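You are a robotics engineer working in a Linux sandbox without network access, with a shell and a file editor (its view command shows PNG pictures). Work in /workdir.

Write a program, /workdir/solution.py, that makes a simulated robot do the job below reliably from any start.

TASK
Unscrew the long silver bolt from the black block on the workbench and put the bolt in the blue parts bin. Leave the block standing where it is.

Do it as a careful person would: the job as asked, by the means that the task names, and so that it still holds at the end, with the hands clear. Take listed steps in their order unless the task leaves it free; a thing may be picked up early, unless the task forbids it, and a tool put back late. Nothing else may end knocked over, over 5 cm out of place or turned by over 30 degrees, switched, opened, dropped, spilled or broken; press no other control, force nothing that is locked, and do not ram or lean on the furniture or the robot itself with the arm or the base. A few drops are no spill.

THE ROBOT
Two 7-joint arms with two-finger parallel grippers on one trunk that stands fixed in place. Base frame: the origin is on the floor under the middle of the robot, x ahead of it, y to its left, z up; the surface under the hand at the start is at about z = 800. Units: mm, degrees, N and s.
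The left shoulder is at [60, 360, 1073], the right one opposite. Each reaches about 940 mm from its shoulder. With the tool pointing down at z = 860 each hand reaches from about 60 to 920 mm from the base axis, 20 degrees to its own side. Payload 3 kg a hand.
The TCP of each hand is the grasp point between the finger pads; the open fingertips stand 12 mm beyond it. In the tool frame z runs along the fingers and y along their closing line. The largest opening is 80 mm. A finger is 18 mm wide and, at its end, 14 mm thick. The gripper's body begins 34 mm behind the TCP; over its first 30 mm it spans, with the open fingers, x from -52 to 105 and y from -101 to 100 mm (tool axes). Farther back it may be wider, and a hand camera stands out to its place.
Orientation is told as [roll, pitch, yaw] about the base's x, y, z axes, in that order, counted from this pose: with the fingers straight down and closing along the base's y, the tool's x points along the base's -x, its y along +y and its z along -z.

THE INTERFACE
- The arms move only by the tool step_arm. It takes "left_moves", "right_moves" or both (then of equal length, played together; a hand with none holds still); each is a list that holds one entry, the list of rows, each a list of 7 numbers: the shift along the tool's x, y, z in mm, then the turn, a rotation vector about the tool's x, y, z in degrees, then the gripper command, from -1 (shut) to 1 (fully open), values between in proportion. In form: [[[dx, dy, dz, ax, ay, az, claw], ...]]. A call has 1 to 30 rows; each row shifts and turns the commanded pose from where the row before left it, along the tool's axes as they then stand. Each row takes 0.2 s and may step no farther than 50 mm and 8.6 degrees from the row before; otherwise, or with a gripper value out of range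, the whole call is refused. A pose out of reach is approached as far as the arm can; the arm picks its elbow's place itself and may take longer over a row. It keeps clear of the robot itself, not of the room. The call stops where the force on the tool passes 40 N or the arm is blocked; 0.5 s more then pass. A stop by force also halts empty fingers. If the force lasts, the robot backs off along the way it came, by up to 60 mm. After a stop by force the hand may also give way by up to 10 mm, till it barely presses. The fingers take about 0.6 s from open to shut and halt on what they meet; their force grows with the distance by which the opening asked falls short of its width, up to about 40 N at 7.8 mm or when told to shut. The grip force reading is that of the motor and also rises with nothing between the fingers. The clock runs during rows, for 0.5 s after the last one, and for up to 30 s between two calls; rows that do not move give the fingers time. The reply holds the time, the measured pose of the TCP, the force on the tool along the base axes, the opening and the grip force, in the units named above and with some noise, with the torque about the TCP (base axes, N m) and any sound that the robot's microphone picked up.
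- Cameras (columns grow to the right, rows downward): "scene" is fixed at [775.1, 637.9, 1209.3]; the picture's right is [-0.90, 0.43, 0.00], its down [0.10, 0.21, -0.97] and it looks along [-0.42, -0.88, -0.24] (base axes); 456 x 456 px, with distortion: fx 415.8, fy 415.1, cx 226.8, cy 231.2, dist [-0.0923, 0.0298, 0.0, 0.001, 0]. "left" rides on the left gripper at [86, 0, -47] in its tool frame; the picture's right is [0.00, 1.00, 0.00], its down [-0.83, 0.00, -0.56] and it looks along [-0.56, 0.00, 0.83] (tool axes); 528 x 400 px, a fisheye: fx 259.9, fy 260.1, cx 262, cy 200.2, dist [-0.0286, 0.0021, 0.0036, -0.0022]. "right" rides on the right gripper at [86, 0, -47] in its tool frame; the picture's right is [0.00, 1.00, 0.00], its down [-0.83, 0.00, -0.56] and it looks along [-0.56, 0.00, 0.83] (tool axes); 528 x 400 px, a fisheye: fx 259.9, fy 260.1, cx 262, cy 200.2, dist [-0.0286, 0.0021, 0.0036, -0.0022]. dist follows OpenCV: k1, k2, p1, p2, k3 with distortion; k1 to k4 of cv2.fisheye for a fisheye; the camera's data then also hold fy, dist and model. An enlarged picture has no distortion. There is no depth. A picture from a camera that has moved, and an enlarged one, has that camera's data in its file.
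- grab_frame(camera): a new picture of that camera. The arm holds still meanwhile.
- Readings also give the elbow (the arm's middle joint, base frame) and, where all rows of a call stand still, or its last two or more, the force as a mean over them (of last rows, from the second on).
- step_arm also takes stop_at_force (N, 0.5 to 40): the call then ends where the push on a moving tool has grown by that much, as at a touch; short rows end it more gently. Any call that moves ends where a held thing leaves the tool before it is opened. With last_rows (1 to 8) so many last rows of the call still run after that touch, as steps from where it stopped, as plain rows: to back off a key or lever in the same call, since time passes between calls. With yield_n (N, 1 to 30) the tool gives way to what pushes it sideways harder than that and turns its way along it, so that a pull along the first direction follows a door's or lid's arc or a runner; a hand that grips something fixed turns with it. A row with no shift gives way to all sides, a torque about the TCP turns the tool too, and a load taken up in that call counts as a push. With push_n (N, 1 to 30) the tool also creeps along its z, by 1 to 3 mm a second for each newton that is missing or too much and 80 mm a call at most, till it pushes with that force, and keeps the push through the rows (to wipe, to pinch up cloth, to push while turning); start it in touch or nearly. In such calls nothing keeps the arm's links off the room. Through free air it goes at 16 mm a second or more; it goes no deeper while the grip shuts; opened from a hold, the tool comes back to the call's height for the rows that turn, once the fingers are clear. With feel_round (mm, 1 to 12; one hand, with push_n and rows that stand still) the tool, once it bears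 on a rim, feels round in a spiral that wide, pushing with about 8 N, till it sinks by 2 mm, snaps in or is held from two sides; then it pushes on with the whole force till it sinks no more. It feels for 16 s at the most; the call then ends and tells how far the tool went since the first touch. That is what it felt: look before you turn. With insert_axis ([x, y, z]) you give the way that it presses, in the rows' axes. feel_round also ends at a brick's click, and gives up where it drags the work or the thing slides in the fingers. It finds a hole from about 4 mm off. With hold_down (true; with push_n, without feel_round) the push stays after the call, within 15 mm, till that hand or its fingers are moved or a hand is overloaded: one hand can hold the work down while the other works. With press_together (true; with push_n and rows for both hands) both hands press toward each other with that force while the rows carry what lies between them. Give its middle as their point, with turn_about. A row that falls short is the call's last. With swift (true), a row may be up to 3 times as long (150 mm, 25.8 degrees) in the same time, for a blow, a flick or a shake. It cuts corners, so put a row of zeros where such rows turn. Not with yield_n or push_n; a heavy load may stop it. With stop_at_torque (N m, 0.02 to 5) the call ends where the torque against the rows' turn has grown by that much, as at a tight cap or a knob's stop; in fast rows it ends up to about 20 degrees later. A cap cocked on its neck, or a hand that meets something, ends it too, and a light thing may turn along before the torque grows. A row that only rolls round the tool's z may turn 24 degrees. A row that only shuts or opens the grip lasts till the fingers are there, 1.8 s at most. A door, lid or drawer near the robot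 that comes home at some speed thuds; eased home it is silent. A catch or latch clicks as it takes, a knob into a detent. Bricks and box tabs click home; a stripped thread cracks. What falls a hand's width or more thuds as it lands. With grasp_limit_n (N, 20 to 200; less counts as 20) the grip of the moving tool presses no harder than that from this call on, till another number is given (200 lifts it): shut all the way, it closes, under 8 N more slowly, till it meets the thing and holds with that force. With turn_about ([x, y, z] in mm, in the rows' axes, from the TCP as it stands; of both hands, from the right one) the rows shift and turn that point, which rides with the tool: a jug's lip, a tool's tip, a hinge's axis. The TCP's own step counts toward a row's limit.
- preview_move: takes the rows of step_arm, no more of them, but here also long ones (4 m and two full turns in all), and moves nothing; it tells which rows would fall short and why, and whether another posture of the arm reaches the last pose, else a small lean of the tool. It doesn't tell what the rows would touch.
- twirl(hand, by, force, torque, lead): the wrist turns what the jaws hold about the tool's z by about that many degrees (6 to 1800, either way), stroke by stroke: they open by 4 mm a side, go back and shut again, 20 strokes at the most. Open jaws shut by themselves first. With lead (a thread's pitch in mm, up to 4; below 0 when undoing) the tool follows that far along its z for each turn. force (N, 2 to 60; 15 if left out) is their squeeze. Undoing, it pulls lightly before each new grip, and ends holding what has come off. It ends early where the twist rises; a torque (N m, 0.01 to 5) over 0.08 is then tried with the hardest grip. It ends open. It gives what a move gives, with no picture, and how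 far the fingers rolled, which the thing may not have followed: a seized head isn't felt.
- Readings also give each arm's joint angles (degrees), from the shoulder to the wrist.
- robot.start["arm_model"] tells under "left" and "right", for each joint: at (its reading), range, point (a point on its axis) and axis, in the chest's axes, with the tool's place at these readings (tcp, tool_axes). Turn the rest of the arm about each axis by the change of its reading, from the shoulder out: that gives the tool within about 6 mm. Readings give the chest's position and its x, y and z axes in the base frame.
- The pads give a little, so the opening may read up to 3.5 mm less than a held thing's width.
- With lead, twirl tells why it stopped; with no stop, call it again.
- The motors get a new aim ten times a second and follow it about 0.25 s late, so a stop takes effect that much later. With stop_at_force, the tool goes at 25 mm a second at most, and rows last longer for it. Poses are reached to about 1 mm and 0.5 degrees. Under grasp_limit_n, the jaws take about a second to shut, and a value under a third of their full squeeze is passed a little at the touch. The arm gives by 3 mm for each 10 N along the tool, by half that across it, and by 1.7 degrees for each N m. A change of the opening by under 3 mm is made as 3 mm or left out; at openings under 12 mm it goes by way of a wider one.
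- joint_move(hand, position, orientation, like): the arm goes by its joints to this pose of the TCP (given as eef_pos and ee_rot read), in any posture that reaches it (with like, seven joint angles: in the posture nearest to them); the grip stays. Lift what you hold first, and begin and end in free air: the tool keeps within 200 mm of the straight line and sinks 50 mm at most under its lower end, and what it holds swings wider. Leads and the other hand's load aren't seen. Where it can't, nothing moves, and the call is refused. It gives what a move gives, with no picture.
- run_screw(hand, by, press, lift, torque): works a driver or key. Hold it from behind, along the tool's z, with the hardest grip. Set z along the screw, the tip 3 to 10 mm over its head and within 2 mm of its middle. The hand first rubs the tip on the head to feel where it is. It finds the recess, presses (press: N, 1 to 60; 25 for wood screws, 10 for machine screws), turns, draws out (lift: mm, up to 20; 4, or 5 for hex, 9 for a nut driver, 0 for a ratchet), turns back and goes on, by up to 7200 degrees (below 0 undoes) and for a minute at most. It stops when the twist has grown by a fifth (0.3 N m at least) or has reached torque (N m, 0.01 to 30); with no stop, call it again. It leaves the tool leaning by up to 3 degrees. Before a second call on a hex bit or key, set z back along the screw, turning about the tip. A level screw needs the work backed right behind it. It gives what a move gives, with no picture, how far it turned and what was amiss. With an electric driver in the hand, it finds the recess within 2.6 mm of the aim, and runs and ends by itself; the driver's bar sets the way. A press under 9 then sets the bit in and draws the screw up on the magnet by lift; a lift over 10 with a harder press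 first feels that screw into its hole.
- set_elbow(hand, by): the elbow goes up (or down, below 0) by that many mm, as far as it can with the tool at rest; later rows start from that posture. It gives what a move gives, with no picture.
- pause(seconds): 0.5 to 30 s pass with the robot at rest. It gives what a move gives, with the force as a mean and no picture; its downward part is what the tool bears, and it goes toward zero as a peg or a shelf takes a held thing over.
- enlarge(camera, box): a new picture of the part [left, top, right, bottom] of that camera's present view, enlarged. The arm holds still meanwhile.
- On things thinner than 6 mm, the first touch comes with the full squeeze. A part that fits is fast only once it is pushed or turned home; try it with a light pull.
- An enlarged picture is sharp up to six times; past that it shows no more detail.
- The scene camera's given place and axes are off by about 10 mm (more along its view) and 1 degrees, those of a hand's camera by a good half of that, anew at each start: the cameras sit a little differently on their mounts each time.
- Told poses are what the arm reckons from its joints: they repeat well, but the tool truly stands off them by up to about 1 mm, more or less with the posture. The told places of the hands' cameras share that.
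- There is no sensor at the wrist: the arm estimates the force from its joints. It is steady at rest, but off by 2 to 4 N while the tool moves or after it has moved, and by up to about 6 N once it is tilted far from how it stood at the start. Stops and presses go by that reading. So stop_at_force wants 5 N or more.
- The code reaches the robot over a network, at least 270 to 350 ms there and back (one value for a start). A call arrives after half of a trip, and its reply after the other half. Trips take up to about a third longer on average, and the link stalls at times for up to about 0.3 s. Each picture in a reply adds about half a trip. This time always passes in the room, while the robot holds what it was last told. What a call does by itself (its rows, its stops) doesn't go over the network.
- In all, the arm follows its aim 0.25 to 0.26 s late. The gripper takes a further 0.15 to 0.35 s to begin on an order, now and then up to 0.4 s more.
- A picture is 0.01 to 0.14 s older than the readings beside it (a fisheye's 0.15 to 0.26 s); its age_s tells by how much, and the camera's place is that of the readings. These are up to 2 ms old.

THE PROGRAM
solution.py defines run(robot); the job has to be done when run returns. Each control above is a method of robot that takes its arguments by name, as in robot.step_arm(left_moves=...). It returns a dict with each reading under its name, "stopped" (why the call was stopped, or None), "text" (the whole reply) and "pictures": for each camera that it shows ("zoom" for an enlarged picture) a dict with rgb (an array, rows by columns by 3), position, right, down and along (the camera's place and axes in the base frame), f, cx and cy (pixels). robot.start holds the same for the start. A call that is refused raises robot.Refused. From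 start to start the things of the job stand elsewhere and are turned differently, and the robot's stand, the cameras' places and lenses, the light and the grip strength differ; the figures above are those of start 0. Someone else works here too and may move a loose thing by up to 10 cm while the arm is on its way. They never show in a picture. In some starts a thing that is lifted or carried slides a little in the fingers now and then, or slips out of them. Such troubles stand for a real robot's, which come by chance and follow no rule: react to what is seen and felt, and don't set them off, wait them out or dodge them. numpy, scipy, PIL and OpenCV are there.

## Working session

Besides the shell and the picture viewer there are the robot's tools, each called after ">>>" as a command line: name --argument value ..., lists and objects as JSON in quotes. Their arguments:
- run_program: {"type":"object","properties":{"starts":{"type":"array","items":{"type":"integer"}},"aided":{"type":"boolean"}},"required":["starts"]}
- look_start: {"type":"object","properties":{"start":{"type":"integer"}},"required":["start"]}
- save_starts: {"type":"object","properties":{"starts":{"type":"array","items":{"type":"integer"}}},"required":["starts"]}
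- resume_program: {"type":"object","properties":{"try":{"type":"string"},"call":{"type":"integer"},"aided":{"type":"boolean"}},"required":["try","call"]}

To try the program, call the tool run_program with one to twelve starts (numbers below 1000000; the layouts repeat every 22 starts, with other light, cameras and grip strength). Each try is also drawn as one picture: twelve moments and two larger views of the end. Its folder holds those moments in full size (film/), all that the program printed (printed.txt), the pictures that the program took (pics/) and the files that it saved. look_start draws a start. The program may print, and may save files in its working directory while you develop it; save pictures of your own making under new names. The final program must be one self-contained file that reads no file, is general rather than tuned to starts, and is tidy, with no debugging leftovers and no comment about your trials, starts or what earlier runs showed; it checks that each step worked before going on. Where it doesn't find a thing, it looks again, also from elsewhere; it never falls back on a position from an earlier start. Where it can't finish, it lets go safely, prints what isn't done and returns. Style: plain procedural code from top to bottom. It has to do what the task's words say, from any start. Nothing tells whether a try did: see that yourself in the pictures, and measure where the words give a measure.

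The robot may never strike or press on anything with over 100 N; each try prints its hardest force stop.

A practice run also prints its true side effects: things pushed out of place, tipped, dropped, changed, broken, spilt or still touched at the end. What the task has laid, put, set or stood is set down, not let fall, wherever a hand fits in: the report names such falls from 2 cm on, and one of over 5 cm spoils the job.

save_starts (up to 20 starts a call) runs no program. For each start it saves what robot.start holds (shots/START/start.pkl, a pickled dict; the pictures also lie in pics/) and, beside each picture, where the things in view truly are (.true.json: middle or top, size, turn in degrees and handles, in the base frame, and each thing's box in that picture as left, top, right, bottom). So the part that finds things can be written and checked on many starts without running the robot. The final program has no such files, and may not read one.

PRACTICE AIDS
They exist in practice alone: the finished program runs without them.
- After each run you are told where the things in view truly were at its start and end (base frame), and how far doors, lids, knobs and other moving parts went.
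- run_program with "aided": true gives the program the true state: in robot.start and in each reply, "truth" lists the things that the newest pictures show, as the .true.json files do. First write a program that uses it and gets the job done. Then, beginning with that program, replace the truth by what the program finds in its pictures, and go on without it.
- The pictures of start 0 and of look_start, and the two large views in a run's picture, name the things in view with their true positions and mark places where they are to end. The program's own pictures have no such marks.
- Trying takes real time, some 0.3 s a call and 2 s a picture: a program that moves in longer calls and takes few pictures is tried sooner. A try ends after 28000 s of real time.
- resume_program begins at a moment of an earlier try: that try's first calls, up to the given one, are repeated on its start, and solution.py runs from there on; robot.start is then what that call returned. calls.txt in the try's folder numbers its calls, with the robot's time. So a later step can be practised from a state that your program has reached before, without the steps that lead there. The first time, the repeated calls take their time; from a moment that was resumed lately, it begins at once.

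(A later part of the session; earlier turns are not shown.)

```bash
cd /workdir && cat dev/base.py
```

```text
"""Unscrew the long bolt from the black block and lay it in the blue parts bin.

Lengths are in mm and angles in degrees; places are in the base frame.
"""
import cv2
import numpy as np
from scipy.optimize import least_squares
from scipy.spatial.transform import Rotation

# The robot.
SIDES = {"left": 1, "right": -1}
SHOULDER = np.array([60.0, 360.0])
REACH = 795.0                   # level distance from the shoulder, tool down
TOOL_DOWN = np.diag([-1.0, 1.0, -1.0])
CAMERA_OUT = 86.0               # from the tool's axis
FINGERTIP = 12.0                # beyond the TCP
PALM = 34.0                     # behind the TCP

# The things. Corners count from the middle of the foot; the bin's low front is toward its -y.
BENCH = 800.0
BLOCK_HEIGHT = 65.5
BLOCK = np.array([[x, y, z] for x in (-30.5, 30.5) for y in (-27.5, 27.5) for z in (0, BLOCK_HEIGHT)])
BIN_HEIGHT = 76.0
BIN = np.array([[x, y, z] for x in (-51.0, 51.0) for y, z in
                [(54, 0), (69, 66), (69, BIN_HEIGHT), (-50, BIN_HEIGHT), (-69, 40), (-66, 14), (-42, 0)]])
BOLT_LENGTH = 49.0
HEAD_FLATS = 11.1
HEAD_HEIGHT = 4.0
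PITCH = 1.27

# The way of working.
STROKE = 240                    # a multiple of the head's 60 degrees
PRESS = 8                       # N; keeps the loose block from turning along
CARRY_Z = BENCH + BIN_HEIGHT + BOLT_LENGTH + 15
LOWEST_IN_BIN = BENCH + BIN_HEIGHT - PALM + 4


class GiveUp(Exception):
    """A step can't be done; the text says why."""


def trace(*words):
    pass


# ---------------------------------------------------------------- geometry

def flat_turn(yaw):
    a = np.radians(yaw)
    return np.array([[np.cos(a), -np.sin(a)], [np.sin(a), np.cos(a)]])


def heading(yaw):
    return flat_turn(yaw)[:, 0]


def tool_axes(angles):
    return Rotation.from_euler("xyz", angles, degrees=True).as_matrix() @ TOOL_DOWN


def nearest_angle(angle, near, period=360.0):
    return near + (angle - near + period / 2) % period - period / 2


def lens(pic):
    matrix = np.array([[pic["f"], 0, pic["cx"]], [0, pic.get("fy", pic["f"]), pic["cy"]], [0, 0, 1]], float)
    return matrix, np.array(pic.get("dist", np.zeros(5)), float)


def pixel_rays(pic, pixels):
    """The directions in which these pixels look."""
    undistort = cv2.fisheye.undistortPoints if pic.get("model") == "fisheye" else cv2.undistortPoints
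    xy = undistort(np.asarray(pixels, float).reshape(-1, 1, 2), *lens(pic)).reshape(-1, 2)
    return xy[:, :1] * pic["right"] + xy[:, 1:] * pic["down"] + pic["along"]


def project(pic, points):
    """The pixels at which a hand camera, or its enlarged picture, shows these points."""
    seen = (np.reshape(points, (-1, 3)) - pic["position"]) @ np.array([pic["right"], pic["down"], pic["along"]]).T
    matrix, dist = lens(pic)
    if pic.get("model") == "fisheye":
        off = np.maximum(np.hypot(seen[:, 0], seen[:, 1]), 1e-9)
        angle = np.arctan2(off, seen[:, 2])
        scale = angle * (1 + sum(k * angle ** (2 * i + 2) for i, k in enumerate(dist))) / off
    else:
        scale = 1 / np.maximum(seen[:, 2], 1e-9)
    return seen[:, :2] * scale[:, None] * np.diag(matrix)[:2] + matrix[:2, 2]


def on_level(pic, rays, z):
    """Where rays from the camera meet the level z."""
    return pic["position"][:2] + rays[:, :2] * ((z - pic["position"][2]) / np.minimum(rays[:, 2:], -1e-3))


def stand(corners, pose):
    """The corners of a thing that stands on the bench at pose (x, y, yaw)."""
    return np.c_[corners[:, :2] @ flat_turn(pose[2]).T + pose[:2], corners[:, 2] + BENCH]


# ------------------------------------------------------------------ motion

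def reading(arm, name):
    return np.array(arm["now"][arm["hand"] + "_" + name], float)


def pose_of(arm):
    """x, y, z, roll, pitch, yaw of the TCP."""
    return np.r_[reading(arm, "eef_pos"), reading(arm, "ee_rot")]


def from_shoulder(arm, spot):
    return np.asarray(spot[:2]) - SHOULDER * [1, SIDES[arm["hand"]]]


def beyond_reach(arm, spot):
    return np.linalg.norm(from_shoulder(arm, spot)) - REACH


def within_reach(arm, spot):
    """The spot, or the nearest one that the hand reaches."""
    out = from_shoulder(arm, spot)
    return spot[:2] - out / np.linalg.norm(out) * max(0.0, beyond_reach(arm, spot))


def easy_yaw(arm):
    """The yaw, counted on from the present one, that puts the last joint in the middle of its range."""
    model = arm["robot"].start["arm_model"][arm["hand"]]
    sense = -np.sign(np.dot(model["axis"][6], model["tool_axes"][2]))
    return pose_of(arm)[5] + sense * (np.mean(model["range"][6]) - reading(arm, "joint angles")[6])


def play(arm, steps, **limits):
    """Run steps (shift and turn, in tool axes) with the opening that is set. Returns why they stopped, or None."""
    rows = [[*map(float, step), arm["opening"] / 40 - 1] for step in steps]
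    for first in range(0, len(rows), 30):
        arm["now"] = arm["robot"].step_arm(**{arm["hand"] + "_moves": [rows[first:first + 30]]}, **limits)
        if arm["now"]["stopped"]:
            break
    return arm["now"]["stopped"]


def move(arm, spot, z, yaw=None, pitch=0.0, step=35.0, **limits):
    """Go along a straight line, turning the way that the wrist has room for. Returns why it stopped, or None.

    Rows count from the commanded pose, which the readings scatter about; arm["aim"] keeps track of it.
    """
    here, aim = pose_of(arm), arm["aim"]
    aim[5] = nearest_angle(aim[5], here[5])
    aim += (here - aim) * np.where(np.abs(here - aim) > 2, 1, 0.3)
    goal = np.r_[spot[:2], z, 0.0, pitch, aim[5] if yaw is None else nearest_angle(yaw, easy_yaw(arm))]
    way = goal - aim
    count = int(np.ceil(max(1, np.linalg.norm(way[:3]) / step, np.linalg.norm(way[3:]) / 8)))
    frames = [tool_axes(pose[3:]) for pose in np.linspace(aim, goal, count + 1)]
    stopped = play(arm, [[*(a.T @ way[:3] / count), *Rotation.from_matrix(a.T @ b).as_rotvec(degrees=True)]
                         for a, b in zip(frames, frames[1:])], **limits)
    arm["aim"] = goal
    trace("lag", (pose_of(arm) - goal)[:3].round(1), nearest_angle((pose_of(arm) - goal)[3:], 0).round(1))
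    return stopped


def travel(arm, spot, z, yaw=None, pitch=0.0):
    """A move through free air, as far as the hand reaches."""
    stopped = move(arm, within_reach(arm, spot), z, yaw, pitch)
    if stopped and not dropped(arm):
        raise GiveUp("the %s arm was stopped on its way (%s)" % (arm["hand"], stopped))


def rise(arm, z):
    here = pose_of(arm)
    move(arm, here[:2], max(z, here[2]), pitch=here[4])


def set_opening(arm, opening):
    arm["opening"] = float(opening)
    play(arm, np.zeros((3, 6)))
    return reading(arm, "opening")


def holding(arm):
    return arm["opening"] == 0 and reading(arm, "opening") > 2.5


def dropped(arm):
    return "left the tool" in (arm["now"]["stopped"] or "")


# ------------------------------------------------------------------ vision

def picture(arm):
    pic = arm["robot"].grab_frame(camera=arm["hand"])["pictures"][arm["hand"]]
    arm["view"] = pic, pose_of(arm)
    return pic


def close_up(arm, point, half):
    """An enlarged picture of the pixels within half of where that point is seen."""
    (pic, then), here = arm["view"], pose_of(arm)
    pixel = project(pic, then[:3] + tool_axes(then[3:]) @ tool_axes(here[3:]).T @ (point - here[:3]))[0]
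    u, v = np.clip(pixel, half, np.array(pic["rgb"].shape[1::-1]) - half).astype(int).tolist()
    box = [u - half, v - half, u + half, v + half]
    return arm["robot"].enlarge(camera=arm["hand"], box=box)["pictures"]["zoom"]


def smooth(pic):
    return cv2.GaussianBlur(pic["rgb"].astype(np.float32), (0, 0), 0.8)


def fingertip_row(pic):
    """The rows above this one never show the hand's own fingers."""
    return int(min(pic["cy"] + 0.25 * pic["f"], len(pic["rgb"])))


def blue_mask(pic):
    rgb = smooth(pic)
    return rgb[..., 2] > 1.6 * rgb[..., :2].max(axis=2) + 12


def black_mask(pic):
    rgb = smooth(pic)[:fingertip_row(pic)]
    value = rgb.max(axis=2)
    bright = np.percentile(value, 75)
    return (value < 0.45 * bright) & (value - rgb.min(axis=2) < 0.12 * bright)


def outlines(mask, smallest):
    """The outer borders of a mask's blobs, the largest first."""
    mask = cv2.morphologyEx(mask.astype(np.uint8), cv2.MORPH_OPEN, np.ones((3, 3), np.uint8))
    found, _ = cv2.findContours(mask, cv2.RETR_EXTERNAL, cv2.CHAIN_APPROX_NONE)
    found = sorted((c for c in found if cv2.contourArea(c) > smallest), key=cv2.contourArea, reverse=True)
    return [c.reshape(-1, 2) for c in found]


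def fit_outline(pic, outline, cut, corners):
    """Stand a thing with these corners on the bench so that it fills the outline: its pose and the misfit.

    Where the outline is cut off by the picture's edge, the thing may reach farther.
    """
    level = BENCH + corners[:, 2].max() / 2
    seen = on_level(pic, pixel_rays(pic, outline), level)
    compass = np.array([heading(a) for a in range(0, 360, 10)])
    extent = (seen @ compass.T).max(axis=0)
    open_ended = cut[(seen @ compass.T).argmax(axis=0)]
    if open_ended.mean() > 0.6:
        return None, np.inf

    def misfit(pose):
        over = (on_level(pic, stand(corners, pose) - pic["position"], level) @ compass.T).max(axis=0) - extent
        return np.where(open_ended, np.minimum(over, 0), over)

    best = min((least_squares(misfit, [*seen.mean(axis=0), yaw], max_nfev=25) for yaw in range(0, 360, 45)),
               key=lambda fit: fit.cost)
    return best.x, np.sqrt(2 * best.cost / np.sum(~open_ended))


def find_thing(pic, mask, corners, tolerance):
    """The pose of the blob that is shaped most like the thing, or None."""
    fits = []
    for outline in outlines(mask, 120)[:12]:
        rays = pixel_rays(pic, outline)
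        span = np.ptp(on_level(pic, rays, BENCH + corners[:, 2].max() / 2), axis=0).max()
        if rays[:, 2].max() < -0.2 and 0.7 < span / np.ptp(corners[:, :2], axis=0).max() < 2.6:
            cut = np.any((outline < 2) | (outline > np.array(mask.shape[::-1]) - 3), axis=1)
            fits.append(fit_outline(pic, outline, cut, corners))
    pose, misfit = min(fits, key=lambda fit: fit[1], default=(None, np.inf))
    trace("fit", len(corners), None if pose is None else pose.round(1), [round(float(f[1]), 1) for f in fits])
    return pose if misfit < tolerance else None


def find_block(pic):
    return find_thing(pic, black_mask(pic), BLOCK, 5.0)


def find_bin(pic):
    return find_thing(pic, blue_mask(pic), BIN, 7.0)


def find_head(pic):
    """The bolt's head as a bright spot on the block, seen from above.

    Returns the slope of the ray to its middle, its width as a slope, the yaw of a corner,
    and how like a hexagon it is (1 at best); or None.
    """
    black = black_mask(pic)
    blobs = outlines(black, 0.03 * black.size)
    if not blobs:
        return None
    block = cv2.fillConvexPoly(np.zeros(black.shape, np.uint8), cv2.convexHull(blobs[0]), 1)
    grey = smooth(pic)[:len(black)].mean(axis=2)
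    dark = np.median(grey[black & (block > 0)])
    depth = cv2.distanceTransform(block & (grey > dark + 0.15 * (np.percentile(grey, 75) - dark)), cv2.DIST_L2, 5)
    radius = depth.max()
    if radius < 6:
        return None
    off = np.linalg.norm(np.indices(black.shape).T - np.unravel_index(depth.argmax(), depth.shape), axis=2).T
    bright = np.median(grey[off < 0.8 * radius])
    spots = outlines((grey > dark + 0.45 * (bright - dark)) & (block > 0) & (off < 1.7 * radius), radius ** 2)
    if not spots:
        return None
    rays = pixel_rays(pic, spots[0])
    border = rays[:, :2] / -rays[:, 2:]
    moments = cv2.moments(np.float32(border * 1000))
    middle = np.array([moments["m10"], moments["m01"]]) / moments["m00"] / 1000
    width = np.sqrt(moments["m00"] / np.sin(np.pi / 3)) / 1000
    spokes = (border - middle) @ np.array([1, 1j])
    around = np.linspace(-np.pi, np.pi, 180, endpoint=False)
    profile = np.interp(around, np.angle(spokes), np.abs(spokes), period=2 * np.pi)
    sixth = np.mean(profile * np.exp(6j * around))
    return middle, width, np.degrees(np.angle(sixth)) / 6, 2 * abs(sixth) ** 2 / np.var(profile)
```

```bash
cd /workdir && cat dev/steps.py && cat dev/log.py && cat dev/sum.py && cat dev/mont.py && ls runs | tail
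```

```text
# -------------------------------------------------------- finding the bolt

def look_round(arms, finders):
    """Look down from high above the bench, from place after place, till each finder has found its thing."""
    found = [None] * len(finders)
    for x, y in [(380, 220), (520, 200), (300, 380), (560, 420)]:
        for arm in arms:
            rise(arm, BENCH + 250)
            travel(arm, np.array([x, SIDES[arm["hand"]] * y]), BENCH + 350, 0)
            pic = picture(arm)
            found = [finder(pic) if pose is None else pose for finder, pose in zip(finders, found)]
        if all(pose is not None for pose in found):
            break
    return found


def park(arm):
    rise(arm, BENCH + 250)
    travel(arm, np.array([300, SIDES[arm["hand"]] * 480]), BENCH + 350, 0)


def sight_head(arm, spot, yaw):
    """Bring the camera straight over the head. Returns its place, its top's level and a corner's yaw, or None."""
    for _ in range(5):
        travel(arm, spot + CAMERA_OUT * heading(yaw), BENCH + 195, yaw)
        pic = close_up(arm, np.r_[spot, BENCH + BLOCK_HEIGHT], 70)
        head = find_head(pic)
        trace("head", head and np.r_[head].round(3))
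        if head is None:
            return None
        slope, width, corner, likeness = head
        distance = HEAD_FLATS / width
        spot = pic["position"][:2] + slope * np.clip(distance, 120, 160)
        if np.linalg.norm(slope) < 0.025 and likeness > 0.6:
            return spot, pic["position"][2] - distance, corner
    return None


def locate_head(arm, block):
    """The head's place, its top's level and a corner's yaw, or None.

    The camera's mounting error turns with the hand, so sightings from three sides cancel it.
    """
    yaws = [yaw for yaw in easy_yaw(arm) + np.arange(120, -121, -40)
            if beyond_reach(arm, block[:2] + CAMERA_OUT * heading(yaw)) < -20]
    if len(yaws) < 3:
        return None
    yaws = [yaws[0], yaws[len(yaws) // 2], yaws[-1]]
    sights = []
    for yaw in yaws:
        sights.append(sight_head(arm, sights[-1][0] if sights else block[:2], yaw))
        if sights[-1] is None:
            return None
    spots, tops, corners = zip(*sights)
    system = np.vstack([np.c_[np.eye(2), flat_turn(yaw)] for yaw in yaws])
    solution = np.linalg.lstsq(system, np.concatenate(spots), rcond=None)[0]
    trace("located", solution.round(2), (system @ solution - np.concatenate(spots)).round(2), np.round(tops, 1), np.round(corners, 1))
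    if np.abs(system @ solution - np.concatenate(spots)).max() > 1.0:
        return None
    return solution[:2], np.mean(tops), corners[-1]


def reach_head(arm, block):
    """Bring the open fingers round the head, square to two flats. Returns its place, top and that yaw, or None."""
    travel(arm, block, BENCH + 240, 0)
    block = find_block(picture(arm))
    head = None if block is None else locate_head(arm, block)
    if head is None:
        return None
    spot, top, corner = head
    set_opening(arm, 0)
    travel(arm, spot, top + FINGERTIP + 40)
    yaw = nearest_angle(corner, easy_yaw(arm) - STROKE / 2, 60)
    touched = (move(arm, spot, top + FINGERTIP + 12, yaw, stop_at_force=8)
               or move(arm, spot, top + FINGERTIP - 14, step=1.5, stop_at_force=5))
    felt = pose_of(arm)[2] - FINGERTIP
    trace("top", felt)
    rise(arm, felt + FINGERTIP + 10)
    if not touched or abs(felt - top) > 14:
        return None
    set_opening(arm, 22)
    if move(arm, spot, felt - HEAD_HEIGHT / 2, stop_at_force=8):
        return None
    return spot, felt, yaw


# -------------------------------------------------------------- unscrewing

def block_came_along(arm):
    """Lift the bolt a little. A block that still hangs on it looks the same to the hand's camera afterwards."""
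    before = black_mask(picture(arm))
    rise(arm, pose_of(arm)[2] + 12)
    after = black_mask(picture(arm))
    columns = slice(before.shape[1] // 4, 3 * before.shape[1] // 4)
    change = np.sum((before ^ after)[:, columns]) / np.sum(before[:, columns])
    trace("change", change)
    return change < 0.12


def unscrew(arm, spot, top, yaw):
    """Turn the bolt out stroke by stroke, pressing down lightly, and end holding it free."""
    engaged = BENCH + BLOCK_HEIGHT + BOLT_LENGTH - top
    to_go = 60 * max(1, round((engaged / PITCH * 360 + STROKE / 2) / 60))
    for _ in range(to_go // STROKE + 12):
        turn = to_go % STROKE or STROKE
        find_block(picture(arm))
        if not HEAD_FLATS - 3.5 < set_opening(arm, 0) < HEAD_FLATS + 2.5:
            raise GiveUp("the fingers didn't shut on the bolt's head")
        before = pose_of(arm)[2]
        stopped = play(arm, [np.zeros(6)] * 5 + [[0, 0, 0, 0, 0, -10]] * (turn // 10), push_n=PRESS)
        if stopped:
            raise GiveUp("turning the bolt was stopped (%s)" % stopped)
        arm["aim"][5] += turn
        trace("rise", turn, round(pose_of(arm)[2] - before, 1))
        to_go = max(0, to_go - turn)
        if to_go == 0:
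            level = pose_of(arm)[2]
            if not block_came_along(arm):
                return
            move(arm, spot, level, step=3)
        top = min(top + PITCH * turn / 360, BENCH + BLOCK_HEIGHT + BOLT_LENGTH)
        set_opening(arm, 21)
        yaw = nearest_angle(yaw, easy_yaw(arm) - STROKE / 2, 60)
        travel(arm, spot, top - HEAD_HEIGHT / 2, yaw)
        travel(arm, spot, top - HEAD_HEIGHT / 2, yaw)
    raise GiveUp("the bolt doesn't come out of the block")


# ------------------------------------------------------------- the bin

def yaw_along(arm, bin_):
    """The yaw that has the fingers close along the bin's length, the camera toward the robot if the wrist allows."""
    easy = easy_yaw(arm)
    yaws = [nearest_angle(bin_[2] + half, easy) for half in (0, 180)]
    return min(yaws, key=lambda yaw: (abs(yaw - easy) > 130, -heading(yaw)[0]))


def carry_to_bin(arm, other, bin_):
    """Carry the bolt over the bin, looking again till the bin is seen where it was expected. Returns its pose."""
    rise(arm, CARRY_Z)
    for _ in range(6):
        yaw = yaw_along(arm, bin_)
        if holding(arm):
            travel(arm, bin_[:2] + 15 * heading(yaw), CARRY_Z, yaw)
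        if not holding(arm):
            return bin_
        seen = find_bin(picture(arm))
        if seen is not None and np.linalg.norm(seen[:2] - bin_[:2]) < 20:
            return seen
        if seen is None:
            seen = find_bin(picture(other))
        if seen is None:
            rise(arm, BENCH + 300)
            seen = find_bin(picture(arm))
        if seen is None:
            seen, = look_round([other, arm], [find_bin])
            park(other)
        if seen is None:
            break
        bin_ = seen
    raise GiveUp("the blue bin wasn't found again")


def lay_down(arm, bin_):
    """Stand the bolt's tip on the bin's floor, then let it lean over between the loosened fingers till it lies."""
    front = flat_turn(bin_[2]) @ [0, -1]
    spot = within_reach(arm, bin_[:2] - 8 * front)
    travel(arm, spot, CARRY_Z, nearest_angle(bin_[2], pose_of(arm)[5], 180))
    stopped = move(arm, spot, BENCH + BOLT_LENGTH + 18, stop_at_force=8)
    if not stopped:
        move(arm, spot, LOWEST_IN_BIN, step=1, stop_at_force=5)
    picture(arm)
    set_opening(arm, 16)
    move(arm, within_reach(arm, spot + 30 * front), LOWEST_IN_BIN, step=3, stop_at_force=6)
    rise(arm, CARRY_Z)


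def run(robot):
    arms = [{"robot": robot, "hand": hand, "now": robot.start, "aim": np.zeros(6), "opening": 80.0} for hand in SIDES]
    for arm in arms:
        arm["aim"] = pose_of(arm)
    try:
        for _ in range(4):
            block, bin_ = look_round(arms, [find_block, find_bin])
            if block is None or bin_ is None:
                raise GiveUp("the %s wasn't found" % ("black block" if block is None else "blue bin"))
            arm, other = sorted(arms, key=lambda a: max(beyond_reach(a, block), beyond_reach(a, bin_)))
            park(other)
            head = reach_head(arm, block)
            if head:
                break
        else:
            raise GiveUp("the bolt's head wasn't found")
        unscrew(arm, *head)
        bin_ = carry_to_bin(arm, other, bin_)
        if holding(arm):
            lay_down(arm, bin_)
            travel(arm, bin_[:2] + 30 * heading(pose_of(arm)[5]), BENCH + 200)
            find_bin(picture(arm))
            close_up(arm, np.r_[bin_[:2], BENCH + 20], 100)
        else:
            print("slipped")
            rise(arm, BENCH + 220)
            picture(arm)
            close_up(arm, np.r_[pose_of(arm)[:2], BENCH], 130)
    except (GiveUp, robot.Refused) as why:
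        print("Not done:", why)


import pickle as _pickle
_log = open('log.txt', 'w')
def trace(*words):
    print('   #', *words, file=_log, flush=True)
class _Proxy:
    def __init__(s, robot):
        s._r = robot; s.start = robot.start; s.Refused = robot.Refused; s.n = 0; s.last = {}
        s._truth(robot.start)
    def _truth(s, r):
        T = [t for t in r.get('truth', []) if t['name'] in ('long bolt', 'test block') or (t['name'] == 'parts bin' and t['centre'][1] > -420)]
        if T: print('   T', '; '.join('%s %s y%s t%s' % (t['name'].split()[1], [int(c) for c in t['centre']], int(t['yaw']), t['tilt']) for t in sorted(T, key=lambda t: t['name'])), file=_log, flush=True)
    def __getattr__(s, name):
        f = getattr(s._r, name)
        def g(**kw):
            r = f(**kw); s.n += 1
            h = kw.get('hand') or kw.get('camera') or ('left' if 'left_moves' in kw else 'right')
            a = {k: (len(v[0]) if k.endswith('moves') else v) for k, v in kw.items() if k not in ('hand', 'camera')}
            if h+'_eef_pos' in r:
                print(s.n, r['t'], name, h[0], a, r[h+'_eef_pos'], r[h+'_ee_rot'], 'F', r[h+'_contact_force'], 'o', r[h+'_opening'], r[h+'_finger_force'], 'j7', r[h+'_joint angles'][6], r.get('fingers rolled', ''), r.get('strokes', ''), r['stopped'] or '', [l for l in r['text'].split('\n') if 'sound' in l or 'heard' in l or 'short' in l] or '', file=_log, flush=True)
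            else:
                print(s.n, name, h[0], a, file=_log, flush=True)
                for c, p in r.get('pictures', {}).items():
                    _pickle.dump((p, r.get('truth')), open('p%03d_%s.pkl' % (s.n, c), 'wb'))
                s._truth(r)
            return r
        return g
_run = run
def run(robot):
    _run(_Proxy(robot))
import sys, re, glob
for d in sorted(glob.glob('runs/%s_start*' % sys.argv[1]), key=lambda s: int(s.split('start')[1])):
    L = open(d + '/log.txt').read().split('\n')
    g = lambda k: [l.strip()[2+len(k):].strip() for l in L if l.startswith('   # ' + k)]
    T = [l for l in L if l.startswith('   T')]
    def seq(name):
        out = []
        for l in T:
            m = re.search(name + r' \[(-?\d+), (-?\d+), (\d+)\] y(-?\d+) t(\d+)', l)
            if m: out.append(tuple(map(int, m.groups())))
        return out
    bl, bi, bo = seq('block'), seq('bin'), seq('bolt')
    hand = [l.split()[3] for l in L if 'push_n' in l][:1]
    print(d[5:], hand, 'heads', len(g('head')), 'loc', [x.split(']')[0][1:].split()[:2] for x in g('located')], 'top', [x[:5] for x in g('top')], 'chg', [x[:4] for x in g('change')])
    print('    rise', ' '.join(x.split()[1] for x in g('rise')))
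    if bl: print('    block', bl[0], bl[-1], 'bin', bi[0], bi[-1], 'bolt', bo[0][:2], bo[-1])
    for l in L:
        if re.search('left the tool|reach|blocked|sound|heard|40 N', l): print('    !', l[:60], '...', l[-170:])
    p = open(d + '/printed.txt').read().strip()
    if p: print('    printed:', p[-300:])
import sys
from PIL import Image, ImageDraw
out=sys.argv[1]; cols=int(sys.argv[2]); sc=float(sys.argv[3]); fs=sys.argv[4:]
ims=[Image.open(f).convert('RGB') for f in fs]
ims=[i.resize((int(i.width*sc),int(i.height*sc))) for i in ims]
w=max(i.width for i in ims); h=max(i.height for i in ims)
M=Image.new('RGB',(w*cols,h*((len(ims)+cols-1)//cols)))
for j,(im,f) in enumerate(zip(ims,fs)):
    ImageDraw.Draw(im).text((3,3),f.replace('runs/','').replace('pics/','')[-32:],fill=(255,255,0))
    M.paste(im,((j%cols)*w,(j//cols)*h))
M.save(out)
005_start10
005_start17
005_start3
006_start0
006_start10
007_start0
007_start10
008_start0
009_start0
010_start0
```

```bash
cd /workdir && sed -i 's/return change < 0.12/return change < 0.08/' dev/steps.py && cat dev/base.py dev/steps.py dev/log.py > solution.py && python3 -c "import solution" && rm -f log.txt
```

```text
(no output)
```

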